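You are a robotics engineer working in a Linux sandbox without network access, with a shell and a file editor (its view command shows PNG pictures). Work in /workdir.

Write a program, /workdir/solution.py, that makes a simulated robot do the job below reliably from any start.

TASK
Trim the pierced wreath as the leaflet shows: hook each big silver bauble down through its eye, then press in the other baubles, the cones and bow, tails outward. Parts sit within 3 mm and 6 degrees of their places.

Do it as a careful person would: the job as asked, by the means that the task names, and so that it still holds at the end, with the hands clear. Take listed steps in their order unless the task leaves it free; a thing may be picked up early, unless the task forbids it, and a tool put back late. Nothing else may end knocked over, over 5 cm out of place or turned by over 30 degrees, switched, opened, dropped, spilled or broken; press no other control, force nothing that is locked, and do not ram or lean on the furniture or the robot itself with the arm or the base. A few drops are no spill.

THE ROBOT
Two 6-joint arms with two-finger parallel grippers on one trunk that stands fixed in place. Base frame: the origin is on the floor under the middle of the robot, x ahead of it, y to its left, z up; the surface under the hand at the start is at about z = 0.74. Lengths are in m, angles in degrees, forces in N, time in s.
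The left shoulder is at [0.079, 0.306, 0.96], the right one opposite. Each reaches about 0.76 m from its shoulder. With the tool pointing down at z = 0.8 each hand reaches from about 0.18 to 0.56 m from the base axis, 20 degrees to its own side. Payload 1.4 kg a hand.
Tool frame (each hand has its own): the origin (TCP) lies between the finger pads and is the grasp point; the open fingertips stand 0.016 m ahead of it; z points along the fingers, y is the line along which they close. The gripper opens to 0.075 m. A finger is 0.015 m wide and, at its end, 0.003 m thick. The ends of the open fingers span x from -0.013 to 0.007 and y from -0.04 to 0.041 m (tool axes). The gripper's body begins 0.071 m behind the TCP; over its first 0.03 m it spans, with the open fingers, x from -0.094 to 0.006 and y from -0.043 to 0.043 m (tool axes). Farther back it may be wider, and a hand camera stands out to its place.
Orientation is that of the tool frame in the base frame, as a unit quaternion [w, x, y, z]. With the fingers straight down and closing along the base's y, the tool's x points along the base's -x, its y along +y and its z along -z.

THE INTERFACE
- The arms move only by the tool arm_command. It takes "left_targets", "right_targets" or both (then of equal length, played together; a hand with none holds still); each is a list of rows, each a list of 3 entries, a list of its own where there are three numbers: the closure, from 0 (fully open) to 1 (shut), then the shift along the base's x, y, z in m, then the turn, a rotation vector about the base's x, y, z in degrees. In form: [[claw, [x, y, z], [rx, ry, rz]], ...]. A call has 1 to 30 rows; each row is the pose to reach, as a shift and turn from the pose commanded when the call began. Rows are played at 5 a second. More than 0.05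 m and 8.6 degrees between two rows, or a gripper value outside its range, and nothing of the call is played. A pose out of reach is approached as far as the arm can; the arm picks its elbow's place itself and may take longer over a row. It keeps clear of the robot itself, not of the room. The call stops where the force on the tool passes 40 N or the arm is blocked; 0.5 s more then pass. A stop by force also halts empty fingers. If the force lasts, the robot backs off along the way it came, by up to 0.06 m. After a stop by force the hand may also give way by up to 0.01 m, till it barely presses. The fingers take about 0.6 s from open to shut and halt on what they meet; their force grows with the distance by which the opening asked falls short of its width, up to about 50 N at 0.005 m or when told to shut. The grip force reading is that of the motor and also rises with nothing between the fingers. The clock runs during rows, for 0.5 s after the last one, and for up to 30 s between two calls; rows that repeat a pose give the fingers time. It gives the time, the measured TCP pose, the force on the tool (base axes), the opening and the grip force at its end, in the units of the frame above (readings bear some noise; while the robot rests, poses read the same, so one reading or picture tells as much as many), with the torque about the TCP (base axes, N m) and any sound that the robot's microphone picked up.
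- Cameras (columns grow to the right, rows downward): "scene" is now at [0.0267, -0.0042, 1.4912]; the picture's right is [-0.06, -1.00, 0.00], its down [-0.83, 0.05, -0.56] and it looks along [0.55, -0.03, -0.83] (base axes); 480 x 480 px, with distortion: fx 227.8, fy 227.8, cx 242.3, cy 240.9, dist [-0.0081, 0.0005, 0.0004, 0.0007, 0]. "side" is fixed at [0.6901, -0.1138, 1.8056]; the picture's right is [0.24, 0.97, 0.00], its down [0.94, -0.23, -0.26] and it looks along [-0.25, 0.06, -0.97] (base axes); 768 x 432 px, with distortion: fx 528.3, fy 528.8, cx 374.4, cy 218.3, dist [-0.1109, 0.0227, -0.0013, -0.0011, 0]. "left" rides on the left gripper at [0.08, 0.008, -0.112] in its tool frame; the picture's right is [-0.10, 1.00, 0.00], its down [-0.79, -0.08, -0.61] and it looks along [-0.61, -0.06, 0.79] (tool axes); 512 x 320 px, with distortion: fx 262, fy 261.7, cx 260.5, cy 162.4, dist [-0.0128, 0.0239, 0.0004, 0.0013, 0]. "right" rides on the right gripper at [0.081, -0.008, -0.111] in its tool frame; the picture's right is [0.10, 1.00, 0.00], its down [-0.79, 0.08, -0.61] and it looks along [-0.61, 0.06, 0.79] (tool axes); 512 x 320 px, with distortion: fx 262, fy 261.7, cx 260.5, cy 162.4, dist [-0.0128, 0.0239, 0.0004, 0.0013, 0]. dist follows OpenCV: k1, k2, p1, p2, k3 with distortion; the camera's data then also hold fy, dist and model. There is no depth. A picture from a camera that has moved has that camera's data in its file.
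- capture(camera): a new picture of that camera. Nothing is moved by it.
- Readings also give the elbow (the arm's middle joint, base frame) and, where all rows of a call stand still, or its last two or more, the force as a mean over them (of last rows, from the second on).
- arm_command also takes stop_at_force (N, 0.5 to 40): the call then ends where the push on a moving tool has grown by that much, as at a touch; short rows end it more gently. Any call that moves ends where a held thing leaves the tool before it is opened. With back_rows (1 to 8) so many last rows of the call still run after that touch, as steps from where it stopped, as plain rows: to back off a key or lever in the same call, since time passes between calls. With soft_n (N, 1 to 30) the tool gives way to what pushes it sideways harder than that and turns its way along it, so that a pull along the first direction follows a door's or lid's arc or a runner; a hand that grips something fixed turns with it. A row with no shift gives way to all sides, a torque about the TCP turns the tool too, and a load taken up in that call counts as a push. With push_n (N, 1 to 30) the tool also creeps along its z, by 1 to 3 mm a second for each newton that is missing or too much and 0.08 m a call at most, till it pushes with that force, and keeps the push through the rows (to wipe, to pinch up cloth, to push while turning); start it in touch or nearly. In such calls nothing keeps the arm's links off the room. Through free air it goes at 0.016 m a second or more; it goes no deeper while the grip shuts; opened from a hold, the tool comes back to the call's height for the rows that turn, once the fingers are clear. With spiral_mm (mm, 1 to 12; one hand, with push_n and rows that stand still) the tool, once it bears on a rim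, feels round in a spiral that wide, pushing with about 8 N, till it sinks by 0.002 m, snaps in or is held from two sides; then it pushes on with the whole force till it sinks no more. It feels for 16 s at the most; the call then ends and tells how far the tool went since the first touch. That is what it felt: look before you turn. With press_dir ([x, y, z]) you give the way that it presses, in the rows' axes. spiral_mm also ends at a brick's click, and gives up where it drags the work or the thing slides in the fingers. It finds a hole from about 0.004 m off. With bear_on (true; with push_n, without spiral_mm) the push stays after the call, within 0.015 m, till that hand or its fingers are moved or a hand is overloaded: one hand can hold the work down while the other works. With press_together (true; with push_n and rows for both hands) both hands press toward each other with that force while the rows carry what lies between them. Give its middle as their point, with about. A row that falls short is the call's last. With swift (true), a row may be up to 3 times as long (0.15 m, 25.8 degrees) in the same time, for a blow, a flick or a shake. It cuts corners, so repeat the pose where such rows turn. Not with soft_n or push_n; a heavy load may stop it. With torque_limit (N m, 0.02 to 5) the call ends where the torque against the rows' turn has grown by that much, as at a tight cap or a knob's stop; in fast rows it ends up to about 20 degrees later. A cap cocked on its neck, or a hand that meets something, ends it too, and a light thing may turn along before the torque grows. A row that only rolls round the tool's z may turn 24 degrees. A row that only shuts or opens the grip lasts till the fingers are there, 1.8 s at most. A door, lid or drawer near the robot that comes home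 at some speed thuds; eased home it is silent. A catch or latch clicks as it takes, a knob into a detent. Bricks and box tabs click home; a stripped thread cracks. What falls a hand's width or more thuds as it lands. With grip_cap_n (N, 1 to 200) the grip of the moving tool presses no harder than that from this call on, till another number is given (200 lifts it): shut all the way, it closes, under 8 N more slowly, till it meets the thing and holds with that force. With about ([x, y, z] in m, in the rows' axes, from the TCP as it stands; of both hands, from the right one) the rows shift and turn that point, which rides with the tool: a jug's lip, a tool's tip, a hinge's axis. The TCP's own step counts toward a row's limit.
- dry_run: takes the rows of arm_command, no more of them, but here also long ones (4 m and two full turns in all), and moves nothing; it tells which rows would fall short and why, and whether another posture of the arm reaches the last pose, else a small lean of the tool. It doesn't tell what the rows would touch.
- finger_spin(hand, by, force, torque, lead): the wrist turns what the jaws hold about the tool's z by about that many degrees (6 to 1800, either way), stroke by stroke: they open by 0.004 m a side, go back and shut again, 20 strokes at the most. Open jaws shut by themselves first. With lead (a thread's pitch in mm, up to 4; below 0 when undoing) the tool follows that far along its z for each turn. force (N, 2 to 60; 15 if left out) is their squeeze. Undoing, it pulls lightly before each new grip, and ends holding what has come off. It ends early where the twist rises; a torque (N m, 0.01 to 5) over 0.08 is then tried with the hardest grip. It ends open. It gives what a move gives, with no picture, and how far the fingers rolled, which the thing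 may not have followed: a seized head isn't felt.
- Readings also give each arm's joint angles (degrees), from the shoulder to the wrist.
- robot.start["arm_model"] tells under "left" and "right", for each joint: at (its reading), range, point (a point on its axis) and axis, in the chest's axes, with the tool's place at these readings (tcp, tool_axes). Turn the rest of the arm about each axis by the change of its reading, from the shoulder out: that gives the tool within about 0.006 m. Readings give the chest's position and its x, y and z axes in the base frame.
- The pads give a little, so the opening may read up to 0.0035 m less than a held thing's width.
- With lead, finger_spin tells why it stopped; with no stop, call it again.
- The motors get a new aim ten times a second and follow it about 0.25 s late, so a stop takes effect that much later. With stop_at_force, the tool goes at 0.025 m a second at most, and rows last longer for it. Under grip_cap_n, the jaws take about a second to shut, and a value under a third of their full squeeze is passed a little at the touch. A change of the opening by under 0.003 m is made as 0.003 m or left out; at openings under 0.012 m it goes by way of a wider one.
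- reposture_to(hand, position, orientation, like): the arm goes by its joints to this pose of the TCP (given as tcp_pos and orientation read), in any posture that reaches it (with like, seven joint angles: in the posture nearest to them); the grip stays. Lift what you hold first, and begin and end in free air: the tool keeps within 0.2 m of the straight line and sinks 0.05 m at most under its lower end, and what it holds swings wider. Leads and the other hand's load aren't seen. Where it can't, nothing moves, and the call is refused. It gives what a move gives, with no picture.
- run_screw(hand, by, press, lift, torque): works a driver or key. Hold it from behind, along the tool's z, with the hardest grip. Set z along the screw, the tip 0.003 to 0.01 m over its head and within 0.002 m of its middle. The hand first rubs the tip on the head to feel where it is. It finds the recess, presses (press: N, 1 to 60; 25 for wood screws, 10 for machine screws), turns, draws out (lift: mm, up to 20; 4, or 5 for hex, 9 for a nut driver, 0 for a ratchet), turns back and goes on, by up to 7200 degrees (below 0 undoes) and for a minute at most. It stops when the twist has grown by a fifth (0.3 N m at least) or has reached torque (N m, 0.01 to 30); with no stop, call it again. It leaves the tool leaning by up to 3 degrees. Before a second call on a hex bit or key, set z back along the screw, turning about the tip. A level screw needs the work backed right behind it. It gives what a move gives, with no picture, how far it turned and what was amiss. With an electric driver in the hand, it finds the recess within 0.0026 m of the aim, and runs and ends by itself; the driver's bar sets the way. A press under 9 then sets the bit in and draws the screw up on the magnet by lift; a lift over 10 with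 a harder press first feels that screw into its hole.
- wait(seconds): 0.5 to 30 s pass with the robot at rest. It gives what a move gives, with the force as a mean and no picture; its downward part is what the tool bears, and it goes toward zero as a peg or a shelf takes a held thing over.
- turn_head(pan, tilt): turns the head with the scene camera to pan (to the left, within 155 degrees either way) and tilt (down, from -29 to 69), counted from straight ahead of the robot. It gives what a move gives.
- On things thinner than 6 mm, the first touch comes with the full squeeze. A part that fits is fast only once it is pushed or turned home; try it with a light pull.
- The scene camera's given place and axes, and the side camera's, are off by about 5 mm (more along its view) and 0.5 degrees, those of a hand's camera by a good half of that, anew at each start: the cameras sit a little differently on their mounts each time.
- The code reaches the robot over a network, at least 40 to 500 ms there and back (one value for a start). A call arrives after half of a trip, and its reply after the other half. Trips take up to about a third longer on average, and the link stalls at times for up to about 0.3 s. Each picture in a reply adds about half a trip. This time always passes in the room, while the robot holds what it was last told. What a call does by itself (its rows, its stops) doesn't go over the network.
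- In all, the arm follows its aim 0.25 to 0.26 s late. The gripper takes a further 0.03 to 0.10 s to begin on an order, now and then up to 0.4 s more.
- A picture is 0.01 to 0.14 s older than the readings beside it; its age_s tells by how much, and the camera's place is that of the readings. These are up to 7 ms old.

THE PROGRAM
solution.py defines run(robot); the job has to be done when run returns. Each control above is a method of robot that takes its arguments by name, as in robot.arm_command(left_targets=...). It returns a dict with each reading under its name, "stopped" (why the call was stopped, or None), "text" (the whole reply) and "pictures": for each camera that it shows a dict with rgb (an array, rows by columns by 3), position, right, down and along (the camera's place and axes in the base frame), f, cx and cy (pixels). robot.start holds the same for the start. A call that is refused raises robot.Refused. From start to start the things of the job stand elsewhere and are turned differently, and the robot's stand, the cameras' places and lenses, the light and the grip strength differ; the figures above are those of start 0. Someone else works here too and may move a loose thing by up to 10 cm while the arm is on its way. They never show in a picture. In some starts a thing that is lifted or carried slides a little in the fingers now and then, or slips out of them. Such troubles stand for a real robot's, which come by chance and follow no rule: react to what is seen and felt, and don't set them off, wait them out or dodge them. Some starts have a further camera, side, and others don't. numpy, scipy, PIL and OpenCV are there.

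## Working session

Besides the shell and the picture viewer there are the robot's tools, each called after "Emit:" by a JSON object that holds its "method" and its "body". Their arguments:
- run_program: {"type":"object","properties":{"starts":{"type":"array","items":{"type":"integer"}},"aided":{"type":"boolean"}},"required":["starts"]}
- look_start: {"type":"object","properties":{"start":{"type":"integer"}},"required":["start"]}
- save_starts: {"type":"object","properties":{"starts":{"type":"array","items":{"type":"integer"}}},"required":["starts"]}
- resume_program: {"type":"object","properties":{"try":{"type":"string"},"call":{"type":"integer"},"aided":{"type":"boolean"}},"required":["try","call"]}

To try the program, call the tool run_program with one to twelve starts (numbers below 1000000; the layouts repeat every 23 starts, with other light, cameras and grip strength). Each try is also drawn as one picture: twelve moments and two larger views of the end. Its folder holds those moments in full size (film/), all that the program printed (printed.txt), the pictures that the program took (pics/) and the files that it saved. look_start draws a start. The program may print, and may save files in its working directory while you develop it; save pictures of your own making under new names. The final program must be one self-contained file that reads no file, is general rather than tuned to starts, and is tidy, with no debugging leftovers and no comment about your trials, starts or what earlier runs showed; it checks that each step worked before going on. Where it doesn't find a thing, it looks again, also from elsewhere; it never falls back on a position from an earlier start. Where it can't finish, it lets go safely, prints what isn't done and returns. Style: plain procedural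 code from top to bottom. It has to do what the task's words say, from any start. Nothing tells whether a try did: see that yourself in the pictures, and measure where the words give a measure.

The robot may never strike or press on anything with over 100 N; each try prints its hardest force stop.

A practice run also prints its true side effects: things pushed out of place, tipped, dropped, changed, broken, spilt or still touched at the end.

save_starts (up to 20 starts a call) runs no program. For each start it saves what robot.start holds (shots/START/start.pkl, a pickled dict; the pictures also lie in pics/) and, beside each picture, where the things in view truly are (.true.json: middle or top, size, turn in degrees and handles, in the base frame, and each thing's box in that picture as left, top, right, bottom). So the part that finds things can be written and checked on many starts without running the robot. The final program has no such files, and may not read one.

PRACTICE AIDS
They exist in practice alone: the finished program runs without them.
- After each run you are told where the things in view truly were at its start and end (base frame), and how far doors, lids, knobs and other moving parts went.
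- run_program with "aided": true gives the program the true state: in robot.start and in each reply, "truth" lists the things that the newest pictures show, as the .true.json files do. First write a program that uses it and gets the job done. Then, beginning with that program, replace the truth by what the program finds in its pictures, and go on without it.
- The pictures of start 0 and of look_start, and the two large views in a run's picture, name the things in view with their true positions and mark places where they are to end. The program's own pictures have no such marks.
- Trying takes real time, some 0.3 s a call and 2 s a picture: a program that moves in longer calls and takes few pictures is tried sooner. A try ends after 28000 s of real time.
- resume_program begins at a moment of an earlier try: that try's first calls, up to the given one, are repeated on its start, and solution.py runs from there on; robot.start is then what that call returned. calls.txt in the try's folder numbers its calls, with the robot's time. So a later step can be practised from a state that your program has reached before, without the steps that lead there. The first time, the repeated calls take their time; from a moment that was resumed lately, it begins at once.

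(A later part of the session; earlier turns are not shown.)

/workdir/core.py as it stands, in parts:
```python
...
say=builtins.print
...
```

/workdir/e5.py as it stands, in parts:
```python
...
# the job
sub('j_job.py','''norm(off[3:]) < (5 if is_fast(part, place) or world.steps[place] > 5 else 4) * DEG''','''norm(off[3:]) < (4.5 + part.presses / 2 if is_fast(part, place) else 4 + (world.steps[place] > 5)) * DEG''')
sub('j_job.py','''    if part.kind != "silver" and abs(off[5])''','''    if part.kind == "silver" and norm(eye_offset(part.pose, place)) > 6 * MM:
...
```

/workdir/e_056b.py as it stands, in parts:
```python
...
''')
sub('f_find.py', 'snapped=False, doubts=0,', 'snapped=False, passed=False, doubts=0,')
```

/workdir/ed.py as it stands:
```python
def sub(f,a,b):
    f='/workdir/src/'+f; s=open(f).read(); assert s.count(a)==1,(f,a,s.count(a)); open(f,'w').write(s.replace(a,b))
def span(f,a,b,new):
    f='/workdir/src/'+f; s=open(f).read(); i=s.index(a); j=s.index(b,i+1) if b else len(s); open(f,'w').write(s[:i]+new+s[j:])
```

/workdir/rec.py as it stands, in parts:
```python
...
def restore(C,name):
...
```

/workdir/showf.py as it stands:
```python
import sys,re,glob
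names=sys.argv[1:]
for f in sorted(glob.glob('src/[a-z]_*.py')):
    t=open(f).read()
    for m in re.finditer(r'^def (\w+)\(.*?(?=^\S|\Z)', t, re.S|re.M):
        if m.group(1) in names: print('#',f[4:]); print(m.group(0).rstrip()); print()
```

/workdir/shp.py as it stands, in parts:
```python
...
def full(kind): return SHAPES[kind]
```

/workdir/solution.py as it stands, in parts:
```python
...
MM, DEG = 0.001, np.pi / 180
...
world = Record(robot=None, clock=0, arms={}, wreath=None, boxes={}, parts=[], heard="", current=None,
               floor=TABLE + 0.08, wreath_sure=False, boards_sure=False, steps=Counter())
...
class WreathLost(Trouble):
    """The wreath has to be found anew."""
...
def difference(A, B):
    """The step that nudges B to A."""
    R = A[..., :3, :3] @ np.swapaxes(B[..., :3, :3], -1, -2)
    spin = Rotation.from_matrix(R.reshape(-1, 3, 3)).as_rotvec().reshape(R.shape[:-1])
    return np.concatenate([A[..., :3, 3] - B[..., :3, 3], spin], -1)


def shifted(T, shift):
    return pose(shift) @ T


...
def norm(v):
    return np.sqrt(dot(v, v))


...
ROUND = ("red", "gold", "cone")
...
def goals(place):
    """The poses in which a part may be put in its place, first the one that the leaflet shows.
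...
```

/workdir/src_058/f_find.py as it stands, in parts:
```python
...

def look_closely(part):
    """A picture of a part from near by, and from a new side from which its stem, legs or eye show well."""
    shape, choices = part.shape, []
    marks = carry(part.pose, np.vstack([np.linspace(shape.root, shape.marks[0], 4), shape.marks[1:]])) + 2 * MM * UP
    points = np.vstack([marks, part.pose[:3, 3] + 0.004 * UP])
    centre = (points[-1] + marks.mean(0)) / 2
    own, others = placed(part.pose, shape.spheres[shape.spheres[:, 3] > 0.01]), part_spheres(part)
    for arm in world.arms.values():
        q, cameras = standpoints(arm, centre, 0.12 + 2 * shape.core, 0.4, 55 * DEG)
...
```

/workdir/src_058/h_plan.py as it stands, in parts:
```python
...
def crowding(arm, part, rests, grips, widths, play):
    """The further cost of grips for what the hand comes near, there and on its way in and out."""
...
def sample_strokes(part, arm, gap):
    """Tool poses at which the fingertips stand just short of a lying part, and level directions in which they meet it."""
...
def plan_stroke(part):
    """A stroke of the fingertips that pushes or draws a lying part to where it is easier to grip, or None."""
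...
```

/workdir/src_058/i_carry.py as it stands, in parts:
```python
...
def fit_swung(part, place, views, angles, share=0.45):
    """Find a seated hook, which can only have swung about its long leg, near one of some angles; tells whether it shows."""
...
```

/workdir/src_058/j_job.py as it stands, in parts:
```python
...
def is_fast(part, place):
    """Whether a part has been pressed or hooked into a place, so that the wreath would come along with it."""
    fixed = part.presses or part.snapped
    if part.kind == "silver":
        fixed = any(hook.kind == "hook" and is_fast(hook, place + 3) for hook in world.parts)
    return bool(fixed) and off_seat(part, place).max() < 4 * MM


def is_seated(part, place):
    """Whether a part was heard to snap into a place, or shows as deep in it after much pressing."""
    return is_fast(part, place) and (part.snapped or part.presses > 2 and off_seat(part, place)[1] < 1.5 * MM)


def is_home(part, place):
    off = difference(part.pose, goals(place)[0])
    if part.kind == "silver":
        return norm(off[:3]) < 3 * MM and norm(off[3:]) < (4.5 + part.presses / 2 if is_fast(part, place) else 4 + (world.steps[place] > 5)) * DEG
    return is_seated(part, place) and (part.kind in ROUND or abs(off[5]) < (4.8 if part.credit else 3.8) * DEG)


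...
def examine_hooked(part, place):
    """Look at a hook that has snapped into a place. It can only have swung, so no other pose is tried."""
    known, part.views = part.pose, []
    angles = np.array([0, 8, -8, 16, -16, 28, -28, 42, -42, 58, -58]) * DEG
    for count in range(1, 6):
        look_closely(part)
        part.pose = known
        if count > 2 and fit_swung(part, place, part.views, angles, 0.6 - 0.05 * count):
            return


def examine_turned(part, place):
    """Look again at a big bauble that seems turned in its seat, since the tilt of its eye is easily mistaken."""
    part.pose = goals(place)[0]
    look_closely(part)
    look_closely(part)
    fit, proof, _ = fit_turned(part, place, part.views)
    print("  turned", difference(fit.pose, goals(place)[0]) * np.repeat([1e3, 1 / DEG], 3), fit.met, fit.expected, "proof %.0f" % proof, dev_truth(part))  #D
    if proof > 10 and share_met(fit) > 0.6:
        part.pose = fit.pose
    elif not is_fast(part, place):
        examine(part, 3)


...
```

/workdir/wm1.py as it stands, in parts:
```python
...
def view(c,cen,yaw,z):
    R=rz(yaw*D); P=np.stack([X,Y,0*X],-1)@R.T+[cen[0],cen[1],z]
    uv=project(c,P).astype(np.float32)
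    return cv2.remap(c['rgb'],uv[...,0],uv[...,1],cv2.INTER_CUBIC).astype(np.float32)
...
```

```bash
cd /workdir && awk '/^STEP place 12 /{p=1} /^STEP place/&&!/^STEP place 12 /{p=0} p' runs/058_start100/log.txt | grep -v "register\|candidate" | sed 's/  */ /g' | cut -c1-230 | head -70; echo; awk '/^STEP place 0 /{p=1} /^STEP place/&&!/^STEP place 0 /{p=0} p' runs/058_start102/log.txt | grep -v "register\|candidate" | sed 's/  */ /g' | cut -c1-170 | head -70
```

```text
STEP place 12 n 1115 t 2849
 examine cone [ 599.41 -167.73 752.36] z [-0.97 0.24 -0. ] [70. 42.] [112. 49.] proof 68 
 off [ 21.52 -108.39 -31.73 -21.81 -87.36 0. ] False False
 plan cost 9.73 edges 102894 legs [('R', 4, 29, 4.1), ('put', 0, 34, 1.3), ('R', 26, 37, 1.5), ('put', 9, 53, 2.9)]
 before the grip [ 0.12 1.87 -0.03 -0.04 -0.01 -0.19] [55. 11.] [67. 13.]
 at grip [ 0.23 -0. 1.1 0.05 0.19 -0.07] t=2882 n=1128 tool [ 618.18 -169.19 762.81] F [ 7.8 2.7 -3.3] gap 12.7 ['snap']
 closed on 4.2 t=2884 n=1129 tool [ 619.96 -168.58 767.17] F [ 7.4 3.2 -0.6] gap 2.9 ['snap']
 above [ 0.23 -0.1 -0.53 0.22 -1.19 0.38] t=2897 n=1135 tool [ 388.65 -292.05 794.65] F [ 0.4 0.9 -2.5] gap 2.9 []
 sunk [ 1.17 0.51 -1.26 0.52 -1.62 0.33] stays 1.3 t=2902 n=1138 tool [ 385.62 -293.07 790.95] F [-5.1 -1.6 3.5] gap 2.6 []
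 bears [ 1.31 0.83 -2.06 0.64 -1.69 0.31] t=2904 n=1139 tool [ 385.47 -293.37 791.72] F [-2. -1. -0.2] gap 2.6 []
 left at [-1.14 -0.76 2.08 -0.64 1.69 -0.31]
STEP place 12 n 1144 t 2914
 examine cone [ 372.76 -272.71 780.33] z [-0.36 0.93 0.03] [57. 23.] [110. 48.] proof 5 
 examine cone [ 372.04 -271.82 780.5 ] z [-0.35 0.94 -0.01] [138. 86.] [186. 86.] proof 181 
 off [-205.84 -212.48 -4.26 -85.05 -31.57 0. ] False False
 plan cost 5.03 edges 14339 legs [('R', 26, 40, 2.1), ('put', 9, 51, 2.9)]
 before the grip [-0.25 1.3 -0.05 0.07 0.05 0.3 ] [70. 22.] [71. 25.]
 at grip [ 0.43 -0.67 1.28 -0.46 -0.18 0.21] t=2952 n=1159 tool [ 368.72 -264.47 786.5 ] F [ 0.1 0.8 -0.5] gap 35.2 []
 closed on 26.5 t=2954 n=1160 tool [ 368.74 -264.44 786.57] F [0.7 0.7 0.1] gap 25.4 []
 in hand [ 0.83 0.23 -0.28 -0.52 1.84 0.51] [34. 9.] [48. 21.] proof 2 doubt [0.64 0.96] 
 in hand [ 1.23 0.2 -0.99 -0.4 0.43 0.38] [49. 31.] [69. 42.] proof 47 doubt [0.54 0.62] 
 above [ 0.09 -0.31 1.01 0.56 -0.46 -0.35] t=2993 n=1175 tool [574.48 -60.71 812.66] F [-3.6 -1.8 1.8] gap 25.2 []
 sunk [ 0.15 -0.67 1.59 0.56 -0.5 -0.34] stays 1.4 t=2998 n=1178 tool [573.55 -60.82 807.87] F [-3.5 -2.4 3.6] gap 25.2 []
 bears 2.0 [-1.3 -1.73 -6.84 0.32 -0.18 -0.34] t=3003 n=1180 tool [574.77 -59.94 806.99] F [-0.2 0.2 3.5] gap 25.2 []
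 bears 4.0 [ 3.02 0.38 10.66 0.69 -1.22 -0.32] t=3008 n=1182 tool [571.21 -61.78 789.57] F [2.8 1.6 5.7] gap 25.2 []
 left at [-2.27 0.05 -1.67 -0.69 1.22 0.32]
STEP place 12 n 1187 t 3019
 examine cone [576.96 -59.91 785.76] z [-0.02 0.01 1. ] [84. 0.] [115. 0.] proof 0 
 off [-0.93 -0.57 1.03 -0.73 -1.31 0. ] True False
 before the grip [ 0.64 0.21 0.07 -0.4 -0.1 -0.01] [42. 0.] [58. 0.]
 poke from [-0.25 -0.03 -3.2 -0.34 0.15 0.2 ] t=3056 n=1204 tool [575.22 -59.56 827.91] F [-4.1 -2.9 -0.9] gap 9.7 []
 press 8 t=3065 n=1208 tool [577.18 -57.77 817.74] F [-6.8 -3.3 4.9] gap 9.4 []
the right arm stopped: stopped in row 6 (right hand): the held thing left the tool; the commanded pose is now the measured one
STEP place 12 n 1213 t 3073
 examine cone [577.27 -58.83 783.36] z [-0.02 0.04 1. ] [44. 0.] [115. 0.] proof 0 
 examine cone [575.24 -59.37 783.8 ] z [-0.02 0.04 1. ] [98. 0.] [175. 0.] proof 0 
 examine cone [574.58 -59.96 783.18] z [0. 0.02 1. ] [126. 0.] [237. 0.] proof 0 
 examine cone [574.11 -60.74 783.86] z [-0.01 0.02 1. ] [141. 0.] [272. 0.] proof 0 
the wreath is not where it was
 wreath again [0.87 0.78] [513.15 35.42] [516.52 34.35]
 wreath again [0.9 0.74] [513.31 34.02] [513.15 35.42]
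STEP place 12 n 1235 t 3143
 examine cone [571.97 -62.14 784.17] z [-0.03 0.06 1. ] [59. 0.] [129. 0.] proof 0 
 examine cone [572.46 -61.12 783.83] z [0.02 0.05 1. ] [111. 0.] [195. 0.] proof 0 
 examine cone [572.66 -60.75 783.53] z [0.03 0.05 1. ] [146. 0.] [241. 0.] proof 0 
 off [-0.15 0.12 -1.17 -2.88 1.66 0. ] True True
 plan cost 2.26 edges 2566 legs [('R', 26, 24, 1.2), ('put', 0, 27, 1.1)]
 before the grip [ 0.39 -0.11 0.03 0.07 -0.01 0.04] [40. 0.] [56. 0.]
 at grip [ 0.51 0. 1.49 0.03 -0.02 0.03] t=3185 n=1249 tool [567.52 -62.04 788.94] F [ 1.6 0.5 -3.1] gap 35.9 ['snap']
 closed on 26.5 t=3188 n=1250 tool [567.84 -61.92 789.39] F [ 7. 3.9 -0.6] gap 25.6 ['snap']
 turned [1. 0.76 0.69 0.45 0.18 0.47] t=3195 n=1254 tool [566.09 -63.15 789.19] F [-1.2 -1. 0.4] gap 25.4 []
 press 8 t=3201 n=1256 tool [564.26 -62.86 786.12] F [-2.3 -0.8 6.4] gap 25.4 []
 press 14 t=3204 n=1257 tool [563.95 -62.76 786.07] F [-7.6 -4.1 5.8] gap 25.4 []
 press 20 t=3209 n=1258 tool [564.11 -62.37 786. ] F [-0.8 -0.3 8.3] gap 25.4 []
the right arm stopped: stopped in row 11 (right hand): the force on the tool passed its limit at 40 N (the readings are from after the stop); the commanded pose is now the measured one
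STEP place 12 n 1263 t 3217
STEP place 12 n 1268 t 3228
 examine cone [578.25 -58.86 785.41] z [-0.75 -0.02 0.66] [44. 0.] [136. 0.] proof 0 
 examine cone [571.06 -59.49 777.99] z [-0.08 0.09 0.99] [58. 0.] [150. 0.] proof 0 
the cone part does not show in its place
 wreath again [0.9 0.78] [510.53 34.28] [513.31 34.02]
STEP place 12 n 1278 t 3259
 examine cone [564.83 -62.02 777.83] z [-0.08 0.01 1. ] [49. 0.] [104. 0.] proof 0 
 examine cone [565.12 -61.96 778.5 ] z [-0.07 0.03 1. ] [68. 0.] [151. 0.] proof 0 
the cone part does not show in its place
 wreath again [0.87 0.89] [510.32 33.69] [510.53 34.28]
STEP place 12 n 1288 t 3291
 examine cone [569.76 -61.38 790.97] z [0.14 0.13 0.98] [73. 0.] [133. 0.] proof 0 
 examine cone [568.43 -62.12 785.91] z [ 0.09 -0.02 1. ] [135. 0.] [198. 0.] proof 0 
 off [-0.78 -0.55 1.21 1.36 4.91 0. ] True True

STEP place 0 n 133 t 365
 examine silver [375.17 249.61 791.86] z [ 0.99 0.15 -0.03] [97. 20. 28.] [135. 29. 41.] proof 21 
 off [ 10.9 413.14 0.45 -58.41 -89.92 141.3 ] False False
 plan cost 3.25 edges 6844 legs [('L', 57, 1, 1.0), ('R', 57, 'pass', 1.2), ('put', 0, 19, 1.0)]
 before the grip [ 0.79 1.87 -0.19 -0.41 0.15 1.25] [67. 16. 11.] [75. 18. 23.]
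 at grip [-0.91 0.23 -1.11 -0.04 0.32 0.07] t=406 n=151 tool [376.92 251.27 798.7 ] F [ 3.4 -1.3 -2.3] gap 66.0 []
 closed on 56.9 t=408 n=152 tool [376.81 251.29 798.85] F [ 3.5 -0.9 1.1] gap 55.4 []
 to pass [-0.37 0.32 2.25 -0.41 -2.18 1.67] [58. 15. 9.] [94. 21. 24.] proof 0 
 at grip [-0.1 0.58 -0.77 -0.05 0.26 -0.51] t=429 n=162 tool [416.03 -82.21 843.39] F [-1. -0.7 0. ] gap 70.0 []
 closed on 56.9 t=431 n=163 tool [415.62 -82.28 843.35] F [-0.7 -0.5 0.2] gap 55.4 []
STEP place 0 n 168 t 439
 plan cost 1.06 edges 1345 legs [('put', 0, 19, 1.1)]
 in hand [ 0.96 -0.03 1.24 0.52 -1.45 1.09] [64. 3. 12.] [73. 3. 13.] proof 1 doubt [0.46 1.79] 
 in hand [ 0.96 -0.03 1.24 0.52 -1.45 1.09] [64. 3. 12.] [73. 3. 13.] proof 1 doubt [0.46 1.79] 
 in hand [ 0.93 0.01 1.35 4.04 -18.02 2.85] [83. 2. 19.] [93. 7. 21.] proof 1 doubt [0.39 1.86] 
 plan cost 3.09 edges 122735 legs [('put', 0, 30, 1.1), ('R', 57, 4, 1.0), ('put', 0, 4, 1.0)]
 in hand [-0.31 -0.08 0.37 -0.86 16.81 0.47] [67. 6. 15.] [70. 10. 22.] proof 2 doubt [0.65 0.89] 
 in hand [-0.21 -0.07 0.1 -1.09 17.56 0.67] [89. 14. 19.] [97. 21. 42.] proof 3 doubt [0.41 0.66] 
 in hand [-0.1 -0.1 -0.01 -1.57 16.56 -0.1 ] [105. 28. 29.] [112. 32. 64.] proof 1 doubt [0.35 0.65] 
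 plan cost 1.07 edges 1238 legs [('put', 0, 17, 1.1)]
 in hand [-0.05 0.04 0.22 -1.46 -0.47 0.49] [72. 2. 14.] [74. 5. 17.] proof 0 doubt [0.43 1.8 ] 
 in hand [-0.05 0.04 0.22 -1.46 -0.47 0.49] [72. 2. 14.] [74. 5. 17.] proof 0 doubt [0.43 1.8 ] 
 in hand [-0.21 0.01 0.42 -2.16 11.99 -1.65] [88. 9. 34.] [92. 13. 38.] proof 4 doubt [0.39 1.34] 
 plan cost 1.04 edges 1327 legs [('put', 0, 15, 1.0)]
 in hand [ 0.22 -0. -0.28 3.55 -23.01 1.74] [69. 4. 20.] [75. 8. 20.] proof 2 doubt [0.45 1.78] 
 in hand [ 0.15 0.03 -0.14 3.51 -23.46 1.86] [95. 7. 39.] [106. 15. 39.] proof 3 doubt [0.39 1.74] 
 in hand [ 0.31 0.12 -0.22 2.4 -0.32 1.24] [115. 15. 40.] [128. 21. 58.] proof 2 doubt [0.35 1.7 ] 
 above [-0.11 -0.25 -0.07 0.02 -0.04 0.1 ] t=568 n=221 tool [ 365.36 -159.93 807.54] F [ 2.6 2. -2.7] gap 55.4 []
 sunk [-0.16 -0.43 -0.32 0.01 -0.04 0.11] stays 0.3 t=571 n=223 tool [ 363.6 -160.93 803.28] F [-4. -2.3 1.1] gap 55.4 []
 bears [ 0.52 -0.59 0.8 -0.04 -0.26 0.11] t=573 n=224 tool [ 362.97 -160.78 802.16] F [-1.8 -1.1 3.8] gap 55.4 []
 left at [-0.52 0.59 -0.8 0.04 0.26 -0.11]
STEP place 0 n 229 t 581
 examine silver [ 364.17 -163.62 791.31] z [-0.49 -0.87 0.09] [140. 26. 38.] [151. 31. 42.] proof 28 
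 turned [ 0.02 -0.28 0.28 0.37 -0.42 13.05] [220. 47. 35.] [251. 57. 82.] proof 8 
 examine silver [ 364.33 -163.83 792.1 ] z [0.03 0.03 1. ] [146. 32. 48.] [175. 42. 63.] proof 26 
 off [ 0.06 -0.29 0.68 -1.13 2.15 18.38] True False
 plan cost 2.01 edges 3165 legs [('R', 57, 2, 1.0), ('put', 0, 3, 1.0)]
 before the grip [-0.2 0.13 -0.04 -0. -0.02 -0.02] [74. 0. 0.] [80. 0. 0.]
 at grip [ 0.19 -0.46 -0.24 -0.12 0.14 0.24] t=631 n=250 tool [ 364. -163.11 801.44] F [ 3.2 1.3 -2.5] gap 66.4 []
 closed on 56.9 t=633 n=251 tool [ 364.15 -163.2 801.6 ] F [0.9 1.2 0.2] gap 55.4 []
 in hand [-0.54 -0.07 0.6 -0.2 5.21 1.14] [80. 7. 10.] [97. 9. 17.] proof 1 doubt [0.4 1.24] 
 in hand [-0.55 -0.1 0.45 -0.57 2.42 2.38] [108. 12. 22.] [126. 19. 39.] proof 2 doubt [0.35 1.05] 
 in hand [-0.51 -0.12 0.3 -0.32 2.27 2.13] [139. 19. 36.] [160. 29. 59.] proof 4 doubt [0.32 1.04] 
 above [ 0.62 0.11 0.7 0.1 -0.26 -0.03] t=681 n=276 tool [ 364.31 -162.63 804.77] F [-3.8 0.5 1.6] gap 55.4 []
 sunk [-0.13 -0.25 -0.64 -0.02 0.02 -0.05] stays 0.6 t=686 n=279 tool [ 363.03 -163.15 801.62] F [-0.8 0.5 3.7] gap 55.4 []
 bears [-0.34 0.04 -0.15 0.01 0.07 0.02] t=687 n=280 tool [ 363.23 -163.44 801.13] F [-2.5 -0.6 4.5] gap 55.4 []
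 left at [ 0.34 -0.04 0.15 -0.01 -0.07 -0.02]
STEP place 0 n 285 t 696
 examine silver [ 364.22 -163.49 791.45] z [-0.68 -0.72 0.13] [112. 22. 28.] [135. 30. 41.] proof 9 
 turned [-0.03 -0.08 -0.06 -3.14 -3.63 -1.28] [254. 53. 36.] [286. 63. 83.] proof 8 
 examine silver [ 364.22 -163.9 791.34] z [0.01 0.96 0.27] [173. 41. 50.] [202. 45. 63.] proof 35 
 off [ -0.04 -0.37 -0.08 -71.67 22.27 28.72] True False
 plan cost 2.32 edges 2331 legs [('R', 57, 33, 1.1), ('put', 0, 42, 1.2)]
 before the grip [ 0.13 0.21 0.02 -0.09 0.24 -0.04] [64. 8. 15.] [75. 8. 17.]
 at grip [ 0.76 0.66 0.31 0.54 -0.48 -0.07] t=748 n=308 tool [ 362.22 -159.33 798.91] F [-1.6 -0.8 2.7] gap 65.3 []
 closed on 56.9 t=750 n=309 tool [ 362.67 -159.63 798.89] F [-2.3 -1.7 2.3] gap 55.7 []
 in hand [-0.01 -0.07 -1.18 -1.97 4.12 1.45] [70. 8. 27.] [74. 10. 32.] proof 3 doubt [0.33 0.84] 
the wreath is not where it was
 wreath again [0.98 0.81] [417.01 -67.46] [417.83 -65.17]
STEP place 0 n 321 t 775
 plan cost 1.16 edges 1365 legs [('put', 0, 41, 1.2)]
 in hand [ 0.14 0.01 -1.41 -0.09 -0.1 2.74] [72. 7. 24.] [75. 13. 33.] proof 5 doubt [0.29 0.55] 
 in hand [ 0.24 0.17 -1.25 0.99 1.23 0.16] [107. 13. 39.] [108. 20. 51.] proof 15 doubt [0.24 0.44] 
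 above [-0.45 0.12 -1.06 0.4 -0.86 -0.3 ] t=813 n=342 tool [ 363.33 -167.79 803.25] F [ 0. 1.4 -0.7] gap 55.7 []
 sunk [-0.45 0.78 -0.6 0.41 -0.92 -0.18] stays 0.6 t=817 n=345 tool [ 361.19 -169.1 798.37] F [-1. -1.2 2.9] gap 55.7 []
 bears [-0.29 0.84 -0.31 0.46 -0.96 -0.19] t=819 n=346 tool [ 361.04 -169.15 798.09] F [-0.4 0.3 3.8] gap 55.7 []
 left at [ 0.29 -0.84 0.31 -0.46 0.96 0.19]
STEP place 0 n 351 t 828
 examine silver [ 363.48 -165.74 791.71] z [0.05 0.01 1. ] [130. 21. 30.] [150. 28. 43.] proof 24 
 off [ 0.28 -0.05 0.31 -0.43 2.6 -0.52] True False
```

```bash
cd /workdir && grep -n "registered" src/*.py | cut -c1-170; python3 showf.py find_wreath_again | head -40
```

```text
src/b_wreath.py:54:                  centre=np.array([picture["cx"], picture["cy"]]), arm=arm, cues={}, registered=False, slack=1)
src/b_wreath.py:312:    view.registered = (fit.shares > [0.55, 0.38]).all()
src/b_wreath.py:313:    view.slack = 1 if view.registered else 3
src/b_wreath.py:314:    view.pose = world.wreath @ fit.camera if view.registered else view.pose
src/b_wreath.py:315:    return correction if view.registered else np.eye(4)
src/i_carry.py:267:    if not world.wreath_sure and not any(view.registered for view in part.views):
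src/i_carry.py:308:        best, proof, lead = fit_turned(bauble, place, [view for view in views if view.registered])
# b_wreath.py
def find_wreath_again():
    """Find the wreath after it may have been moved, and take what is on it along."""
    world.floor = TABLE + 0.07
    try:
        for arm in sorted(world.arms.values(), key=lambda arm: load_spheres(arm) is not None) * 2:
            view = look_at_wreath(arm)
            fit = search_wreath(view, 0.13)
            print("  wreath again", fit.shares, levelled(view.pose @ inverse(fit.camera), WREATH_TOP)[:2, 3] * 1e3, world.wreath[:2, 3] * 1e3)  #D
            if fit.shares.min() > 0.45:
                move = levelled(view.pose @ inverse(fit.camera), WREATH_TOP) @ inverse(world.wreath)
                for part in world.parts:
                    part.pose = move @ part.pose if is_on_wreath(part.pose) else part.pose
                agreed = norm(difference(move @ world.wreath, world.wreath) * [1, 1, 1, 0, 0, 0.1]) < 0.004
                world.wreath = move @ world.wreath
                if agreed:
                    return
    finally:
        world.floor, world.wreath_sure = TABLE, True
```

```bash
cd /workdir && cat > e_059.py <<'EOF'
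from ed import *
span('j_job.py', '''    for count in range(1, 6):
        look_closely(part)
        part.pose = known
''', "\n\n\ndef examine_turned", '''    for count in range(1, 6):
        part.views.sort(key=lambda view: view.registered)
        look_closely(part)
        part.pose, share = known, 0.6 - 0.05 * count - 0.07 * part.misses
        if count > (2 if is_registered(part) else 4) and fit_swung(part, place, part.views, angles, share):
            part.misses = 0
            return
    part.misses += 1
    raise WreathLost("the hook does not show in its place")''')
sub('j_job.py', '''def is_home(part, place):
    off = difference(part.pose, goals(place)[0])
''', '''def is_home(part, place):
    """Whether a part shows in its place. A turn that is within the error of the pictures is better left alone."""
    off = difference(part.pose, goals(place)[0])
''')
sub('j_job.py', '''        return norm(off[:3]) < 3 * MM and norm(off[3:]) < (4.5 + part.presses / 2 if is_fast(part, place) else 4 + (world.steps[place] > 5)) * DEG
    return is_seated(part, place) and (part.kind in ROUND or abs(off[5]) < (4.8 if part.credit else 3.8) * DEG)
''', '''        allowed = 4.5 + part.presses / 2 if is_fast(part, place) else 4 + (world.steps[place] > 5)
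        return norm(off[:3]) < 3 * MM and norm(off[3:]) < allowed * DEG
    allowed = (4.8 if part.credit else 3.8) + 2.5 * (part.kind == "hook" and not is_registered(part))
    return is_seated(part, place) and (part.kind in ROUND or abs(off[5]) < allowed * DEG)
''')
sub('i_carry.py', "not world.wreath_sure and not any(view.registered for view in part.views)", "not world.wreath_sure and not is_registered(part)")
sub('f_find.py', "def look_closely(part):", '''def is_registered(part):
    """Whether any picture of a part could be set right by the wreath."""
    return any(view.registered for view in part.views)


def look_closely(part):''')
EOF
python3 e_059.py && python3 build.py final && python3 lint.py solution && python3 showf.py examine_hooked is_home && awk 'length>135' solution.py | wc -l; awk 'length>135' solution.py | head; grep -n "#" solution.py | grep -v "# ------" | head -40
```

```text
unused ['run']
# j_job.py
def is_home(part, place):
    """Whether a part shows in its place. A turn that is within the error of the pictures is better left alone."""
    off = difference(part.pose, goals(place)[0])
    if part.kind == "silver":
        allowed = 4.5 + part.presses / 2 if is_fast(part, place) else 4 + (world.steps[place] > 5)
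        return norm(off[:3]) < 3 * MM and norm(off[3:]) < allowed * DEG
    allowed = (4.8 if part.credit else 3.8) + 2.5 * (part.kind == "hook" and not is_registered(part))
    return is_seated(part, place) and (part.kind in ROUND or abs(off[5]) < allowed * DEG)

# j_job.py
def examine_hooked(part, place):
    """Look at a hook that has snapped into a place. It can only have swung, so no other pose is tried."""
    known, part.views = part.pose, []
    angles = np.array([0, 8, -8, 16, -16, 28, -28, 42, -42, 58, -58]) * DEG
    for count in range(1, 6):
        part.views.sort(key=lambda view: view.registered)
        look_closely(part)
        part.pose, share = known, 0.6 - 0.05 * count - 0.07 * part.misses
        if count > (2 if is_registered(part) else 4) and fit_swung(part, place, part.views, angles, share):
            part.misses = 0
            return
    part.misses += 1
    raise WreathLost("the hook does not show in its place")

1
            costs[k] = np.maximum(costs[k], crowding(arm, part, shifted(part.pose, length * ways[k]), grips[k], np.full(len(k), gap), 0 * k))
130:# What the readings miss: joint zeros, sag under load, backlash, the arm's foot, the camera's mount.
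650:# The leaflet's plan: each place's kind and its angle on the circle of holes, the bow at the bottom.
1687:# Joints stick and then slip, the elbow by several millimetres, so near the work it is kept still.
1825:# How high each part's origin lies over the wreath's top when it is home, and how it lies on the table.
1833:# Heights over its seat at which a part may be let go, to be pressed home afterwards, and what that costs.
1835:# Where the fingertips press on each part, and how far apart, in mm.
2062:# A part's way is sought in a graph. Its nodes are each arm's grips and then the poses in which the part may rest:
2063:# first where it is, then where it may end. On an edge it is taken, put down or passed from hand to hand.
2232:# Points on a hook's face: the flat of its bead, then its legs. And where along the hook a fingertip is tried.
```

```bash
cd /workdir && for d in runs/05[0-6]_start{11,34,57,80} runs/04*_start{11,34,57}; do [ -f $d/log.txt ] && { echo "== $d"; grep -A12 "examine red \[ *7[3-9][0-9]" $d/log.txt | grep "examine red\|stroke \|raked\|legs \[(\|at grip\|MOVED" | sed 's/  */ /g' | cut -c1-200 | head -14; }; done; python3 showf.py plan_stroke stroke_with rake 2>/dev/null | head -150
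```

```text
== runs/053_start57
 examine red [ 757.31 -252.94 761.98] z [0.84 0.07 0.53] [124. 51.] [144. 53.] proof 96 ('TRUE', [0.756, -0.25, 0.758], -175.0, 58)
 stroke right gain 0.235 0.281 tilt 59 [-44.51 22.78 0. ] to [-39.12 20.02 0. -39.02 19.97 0. -39.22 20.07 0. ] grip cost 3.9 [2.8 2.81 2.81]
 MOVED ['red', 'bauble'] [0.756, -0.25, 0.758] -175.0 58 -> [0.759, -0.251, 0.759] -166.0 67 n 1053
 at grip [-0.82 0.39 -0.92 -0.06 0.57 0.11] t=2199 n=1056 tool [ 785.46 -270.69 783.72] F [-2.1 0.5 0.5] gap 12.8 ['snap']
 MOVED ['red', 'bauble'] [0.759, -0.251, 0.759] -166.0 67 -> [0.747, -0.248, 0.758] -176.0 58 n 1057
 MOVED ['pine', 'cone'] [0.743, -0.296, 0.755] -27.0 104 -> [0.743, -0.297, 0.755] -27.0 108 n 1057
== runs/056_start80
 examine red [ 761.44 -252.75 761.26] z [0.76 0.12 0.63] [74. 30.] [145. 49.] proof 33 ('TRUE', [0.756, -0.25, 0.758], -175.0, 58)
 examine red [ 761.59 -252.49 760.55] z [0.73 0.06 0.68] [139. 39.] [206. 70.] proof 30 ('TRUE', [0.756, -0.25, 0.758], -175.0, 58)
 MOVED ['eyed', 'bauble'] [0.459, 0.328, 0.786] -147.0 114 -> [0.46, 0.33, 0.788] -148.0 119 n 144
 MOVED ['eyed', 'bauble'] [0.46, 0.33, 0.788] -148.0 119 -> [0.459, 0.328, 0.786] -148.0 114 n 146
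 plan cost 2.28 edges 2084 legs [('L', 57, 30, 1.1), ('put', 0, 30, 1.1)]
 at grip [-0.07 -0.9 -0.3 0.11 -0.05 -0.23] t=456 n=172 tool [463.71 317.67 797.96] F [-2.6 -0.1 2.3] gap 66.0 []
 examine red [ 758.52 -249.6 762.77] z [0.87 0.07 0.5 ] [123. 45.] [145. 59.] proof 62 ('TRUE', [0.756, -0.25, 0.758], -175.0, 58)
 stroke right gain 0.194 0.194 tilt 59 [-48.32 12.87 0. ] to [-42.87 11.42 -0.02 -42.63 12.62 -0.01 -33.12 17.85 -0.02] grip cost 4.0 [4. 4. 4.]
 at grip [-0.41 0.5 1.09 -0.38 0.07 0.15] t=2488 n=1037 tool [ 770.8 -267.44 783.12] F [ 4. 0.7 -0.2] gap 13.4 []
 MOVED ['red', 'bauble'] [0.756, -0.25, 0.758] -175.0 58 -> [0.749, -0.247, 0.758] 176.0 58 n 1038
 MOVED ['red', 'bauble'] [0.749, -0.247, 0.758] 176.0 58 -> [0.738, -0.244, 0.758] 168.0 57 n 1039
 MOVED ['red', 'bauble'] [0.738, -0.244, 0.758] 168.0 57 -> [0.725, -0.24, 0.758] 154.0 58 n 1040
== runs/046_start34
 examine red [ 760.16 -253.03 760.2 ] z [0.78 0.02 0.62] [100. 38.] [112. 41.] proof 65 ('TRUE', [0.756, -0.25, 0.758], -175.0, 58)
 examine red [ 757.9 -252.61 761.94] z [0.81 0.08 0.58] [128. 49.] [145. 53.] proof 91 ('TRUE', [0.756, -0.25, 0.758], -175.0, 58)
 plan cost 6.68 edges 99883 legs [('R', 41, 54, 3.1), ('put', 0, 57, 1.3), ('R', 41, 13, 1.0), ('put', 0, 50, 1.2)]
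 MOVED ['red', 'bauble'] [0.756, -0.25, 0.758] -175.0 58 -> [0.755, -0.258, 0.758] -143.0 57 n 985
 MOVED ['red', 'bauble'] [0.755, -0.258, 0.758] -143.0 57 -> [0.756, -0.253, 0.758] -157.0 58 n 986
 at grip [ 0.47 -0.07 1.32 -0.21 0.14 -0.18] t=2324 n=987 tool [ 751.58 -250.23 764.29] F [ 6.3 0.9 -1.4] gap 49.6 ['snap']
 MOVED ['red', 'bauble'] [0.756, -0.253, 0.758] -157.0 58 -> [0.756, -0.251, 0.758] -162.0 58 n 988
 MOVED ['red', 'bauble'] [0.756, -0.251, 0.758] -162.0 58 -> [0.754, -0.251, 0.793] -162.0 58 n 989
 MOVED ['red', 'bauble'] [0.754, -0.251, 0.793] -162.0 58 -> [0.425, -0.332, 0.797] 129.0 61 n 990
# h_plan.py
def plan_stroke(part):
    """A stroke of the fingertips that pushes or draws a lying part to where it is easier to grip, or None."""
    gap, options = 0.013 * (part.kind in ("red", "gold")), []
    for arm in world.arms.values():
        T, ways = sample_strokes(part, arm, gap)
        if not len(T):
            continue
        promise = openness(part, part.pose[:3, 3] + 0.025 * ways)
        k = np.argsort(-promise - random.uniform(size=len(T)) * np.ptp(promise))[:1000]
        T, ways = T[k], ways[k]
        rests, gains = outcomes(part, T, ways, gap)
        costs, grips = np.zeros(len(T)), inverse(part.pose) @ T
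        for s, length in enumerate([0, *STROKES]):
            k = np.flatnonzero(np.isfinite(costs) & (gains[max(s - 1, 0):].max(0) > -0.01))
            costs[k] = np.maximum(costs[k], crowding(arm, part, shifted(part.pose, length * ways[k]), grips[k], np.full(len(k), gap), 0 * k))
            gains[s - 1] -= (0.003 * costs + 0.1 * length + 0.01 * (1 + T[:, 2, 2])) if s else 0
        print("  strokes", arm.name, len(T), np.isfinite(gains).any(0).sum(), (gains > 0).any(0).sum(), "best %.3f" % gains.max())  #D
        for k in np.argsort(-gains.max(0))[:25]:
            s = gains[:, k].argmax()
            options.append(Record(arm=arm, grip=grips[k], width=gap, shift=STROKES[s] * ways[k], rests=rests[s, k], gain=gains[s, k]))
    options = sorted([option for option in options if option.gain > -0.02], key=lambda option: -option.gain)[:30]
    if not options:
        return None
    costs = grip_costs(part, np.concatenate([part.pose[None]] + [option.rests for option in options]))
    gains = np.array([option.gain for option in options]) + 0.04 * (costs[0] - costs[1:].reshape(-1, 3).mean(1))
    best = options[gains.argmax()]
    print("  stroke", best.arm.name, "gain %.3f %.3f tilt %.0f" % (best.gain, gains.max(), np.arccos(-(part.pose @ best.grip)[2, 2]) / DEG), best.shift * 1e3, "to", difference(best.rests, part.pose)[:, [0, 1, 5]].ravel() * np.tile([1e3, 1e3, 1 / DEG], 3), "grip cost %.1f" % costs[0], costs[1:].reshape(-1, 3)[gains.argmax()])  #D
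    return best

# i_carry.py
def rake(part, stroke):
    """Push or draw a lying part with the fingertips to where it is easier to grip."""
    arm, correction = stroke.arm, approach(part, stroke, stroke.width)
    start, low = inverse(correction) @ part.pose @ stroke.grip, is_low(part, stroke)
    try:
        reach_in(arm, start, way_out(start), low)
        part.pose, part.strokes = stroke.rests[0], part.strokes + 1
        for shift in np.linspace(0, stroke.shift, int(norm(stroke.shift) / 0.025) + 2)[1:]:
            glide(arm, shifted(start, shift - low * MM * UP), PINCH, 0.004)
        dev_show(arm, "raked %s" % (miss_at(arm, shifted(start, stroke.shift), PINCH)[:3] * 1e3))  #D
    finally:
        end = tool_of(arm)
        glide(arm, shifted(end, 0.01 * way_up(end) - 0.002 * unit(stroke.shift)))
        glide(arm, shifted(end, APPROACH * way_up(end)), PINCH, 0.008)
```

```bash
cd /workdir && ls runs/058_start103/d_08[45]*red* && cat > t95.py <<'EOF'
from dv import *
import glob
f=sorted(glob.glob('runs/058_start103/d_08[45]*seen_red.pkl'))[0]
part,T,_,truth=rec.restore(C,f)
for k in range(5):
    t=time.time(); s=plan_stroke(part); say('%.1f s'%(time.time()-t))
EOF
python3 t95.py 2>&1 | cut -c1-200; grep "strokes" runs/056_start80/log.txt runs/053_start57/log.txt | head; python3 showf.py sample_strokes outcomes openness
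```

```text
runs/058_start103/d_0849_seen_red.pkl
  strokes right 682 615 11 best 0.108
  stroke right gain 0.108 0.108 tilt 60 [-26.51  14.04   0.  ] to [-20.86  12.91  -0.01 -22.8   12.08  -0.01 -21.21  11.76  -0.  ] grip cost 4.0 [4. 4. 4.]
2.9 s
  strokes right 654 605 19 best 0.111
  stroke right gain 0.111 0.111 tilt 55 [-26.18  14.66   0.  ] to [-21.65  12.12  -0.01 -21.86  12.24  -0.   -21.33  11.95  -0.01] grip cost 4.0 [4. 4. 4.]
2.9 s
  strokes right 736 680 20 best 0.289
  stroke right gain 0.289 0.289 tilt 56 [-49.78  -4.68   0.  ] to [-43.5   -4.1    0.01 -43.13  -4.06   0.01 -43.87  -4.13   0.01] grip cost 4.0 [4. 4. 4.]
2.6 s
  strokes right 652 594 17 best 0.096
  stroke right gain 0.096 0.096 tilt 55 [-24.54  17.26   0.  ] to [-20.74  14.59  -0.01 -21.02  14.78  -0.01 -19.51  14.79  -0.01] grip cost 4.0 [4. 4. 4.]
2.9 s
  strokes right 664 609 15 best 0.104
  stroke right gain 0.104 0.104 tilt 54 [-25.12  16.4    0.  ] to [-21.14  13.8    0.01 -20.69  13.5    0.01 -21.55  14.06   0.01] grip cost 4.0 [4. 4. 4.]
2.8 s
runs/056_start80/log.txt:  strokes left 1000 639 158 best 0.322
runs/056_start80/log.txt:  strokes left 1000 589 279 best 0.265
runs/056_start80/log.txt:  strokes left 1000 579 372 best 0.239
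runs/056_start80/log.txt:  strokes right 686 630 23 best 0.194
runs/056_start80/log.txt:  strokes right 1000 714 149 best 0.220
runs/053_start57/log.txt:  strokes left 1000 650 174 best 0.302
runs/053_start57/log.txt:  strokes left 1000 606 307 best 0.471
runs/053_start57/log.txt:  strokes left 1000 584 300 best 0.431
runs/053_start57/log.txt:  strokes left 1000 605 143 best 0.054
runs/053_start57/log.txt:  strokes left 1000 139 27 best 0.005
# h_plan.py
def openness(part, centres):
    """How well spots suit a part that is to be gripped: near an arm, with room for the hand and safely on the table."""
    far = np.min([norm((centres - arm.shoulder)[:, :2]) for arm in world.arms.values()], 0)
    room = sum(distance_to_room(centres + height * UP, part_spheres(part), enough) for height, enough in ((0.005, 0.05), (0.11, 0.11)))
    return room - 2 * np.maximum(far - 0.48, 0) - 4 * np.maximum(far - 0.58, 0) + np.minimum(support(centres)[1], 0) * 0.3

# h_plan.py
def sample_strokes(part, arm, gap):
    """Tool poses at which the fingertips stand just short of a lying part, and level directions in which they meet it."""
    own, tips = placed(part.pose, part.shape.spheres), hand_spheres(gap)[hand_spheres(0)[:, 2] > -0.012]
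    ground, top = (own[:, 2] - own[:, 3]).min(), (own[:, 2] + own[:, 3]).max()
    T, count = downward(50000, 68 * DEG), 50000
    for narrowly in (False, True):
        T, ways = pose(np.zeros(3), T[random.integers(len(T), size=count), :3, :3]), polar(1, any_angles(count))
        heights = random.uniform(0.1, 0.7, count) * (top - ground)
        if part.kind == "hook":
            heights[:] = 2.5 * MM * is_on_wreath(part.pose)
        if stands_up(part):
            ways[::2] = unit(part.pose[:3, 1] * [1, 1, 0]) * random.choice([-1, 1], (count // 2, 1))
            heights[::2] = 8 * MM + random.uniform(0, max(top - ground - 0.015, 0), count // 2)
        ends = carry(T, tips[tips[:, 2] == TIP, :3])
        spots = own[random.integers(len(own), size=count) * random.integers(2, size=count), :2] - ways[:, :2] * part.shape.core
        spots += random.normal(size=(count, 2)) * (0.5 * part.shape.core + 0.004) - ends[..., :2].mean(1)
        T[:, :3, 3] = np.c_[spots, ground + heights - ends[..., 2].min(1)]
        k = np.flatnonzero(np.isfinite(strain(joints_for(arm, T))))
        corners = placed(T[k], HAND_CORNERS)
        k = k[np.minimum(room_of(corners, part, 0.006), (corners[..., 2] - corners[..., 3]).min(1) - TABLE) > 3 * MM]
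        if narrowly:
            before, after = (distance_to_fingers(carry(inverse(T[k]), own[:, :3] - run * ways[k, None]), gap) - own[:, 3]
                             for run in (0, 5 * MM))
            k = k[(before.min(1) > 2 * MM) & (after.min(1) < MM)]
            raised = 6 * MM * UP * (part.kind == "hook")
            k = k[np.min([room_of(placed(shifted(T[k], run * ways[k] + raised), tips), part, 0.006) for run in (0, 0.015)], 0) > MM]
        T, ways = T[k], ways[k]
        if not len(k):
            break
    return T, ways

# h_plan.py
def outcomes(part, T, ways, gap):
    """The poses that strokes of each length leave a part in, as aimed and a little to either side, and what they gain.
    A hook that stands up topples if it is pushed on a face."""
    sides, ways = np.multiply.outer([0, -1.5 * MM, 1.5 * MM], np.cross(UP, ways)), np.tile(ways, (3, 1))
    rests, sound = pushed(part, shifted(T, sides).reshape(-1, 4, 4), ways, gap)
    topples = stands_up(part) & (np.abs(ways @ unit(part.pose[:3, 1] * [1, 1, 0])) > 0.99999)
    moved = norm(difference(rests, part.pose) * np.repeat([1, 0.01], 3)) > np.where(topples, 0.021, 0.005)
    rests[:, topples] = nudged(part.pose, np.c_[0.012 * ways - 2 * MM * UP, np.cross(UP, ways) * 90 * DEG])[topples]
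    flat, raised = rests.reshape(-1, 4, 4), pose(0.005 * UP)
    room = room_of(placed(raised @ flat, part.shape.spheres), part, 0.004).reshape(sound.shape)
    kept = np.minimum(room_of(placed(raised @ part.pose[None], part.shape.spheres), part, 0.004), 0.002) - 0.002
    level = (support(flat[:, :3, 3])[0] == support(part.pose[None, :3, 3])[0]).reshape(sound.shape)
    sound &= np.logical_and.accumulate((room > kept) & level) & moved
    gains = (openness(part, flat[:, :3, 3]) - openness(part, part.pose[None, :3, 3])).reshape(sound.shape) + 0.1 * topples
    gains = np.where(sound, gains, -np.inf).reshape(len(STROKES), 3, -1)
    return np.moveaxis(rests.reshape(len(STROKES), 3, -1, 4, 4), 1, 2), (gains.mean(1) + gains.min(1)) / 2
```

```bash
cd /workdir && python3 - <<'EOF'
from ed import *
sub('h_plan.py', '''            costs[k] = np.maximum(costs[k], crowding(arm, part, shifted(part.pose, length * ways[k]), grips[k], np.full(len(k), gap), 0 * k))
''', '''            moved = shifted(part.pose, length * ways[k])
            costs[k] = np.maximum(costs[k], crowding(arm, part, moved, grips[k], np.full(len(k), gap), 0 * k))
''')
sub('h_plan.py', '''    gap, options = 0.013 * (part.kind in ("red", "gold")), []
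    for arm in world.arms.values():
        T, ways = sample_strokes(part, arm, gap)
''', '''    gap, options = 0.013 * (part.kind in ("red", "gold")), []
    for count, arm in enumerate([*world.arms.values()] * (4 if gap else 1)):
        if count > 1 and not 0 < max([option.gain for option in options], default=0) < 0.15:
            break
        T, ways = sample_strokes(part, arm, gap)
''')
EOF
python3 build.py final && python3 lint.py solution && sed -i 's/range(5)/range(2)/' t95.py && python3 t95.py 2>&1 | cut -c1-120; cp solution.py final_059.py; cp -r src src_059
```

```text
unused ['run']
  strokes right 682 615 11 best 0.108
  strokes right 711 642 17 best 0.313
  stroke right gain 0.313 0.411 tilt 58 [-58.28  14.28   0.  ] to [-51.72  12.68  -0.   -51.75  12.68  -0.   -51.69  12.
4.9 s
  strokes right 664 610 16 best 0.047
  strokes right 635 566 13 best 0.039
  strokes right 657 605 13 best 0.301
  stroke right gain 0.301 0.368 tilt 58 [-56.86  19.15   0.  ] to [-50.81  17.11   0.   -50.76  17.09   0.   -50.87  17.
6.7 s
```

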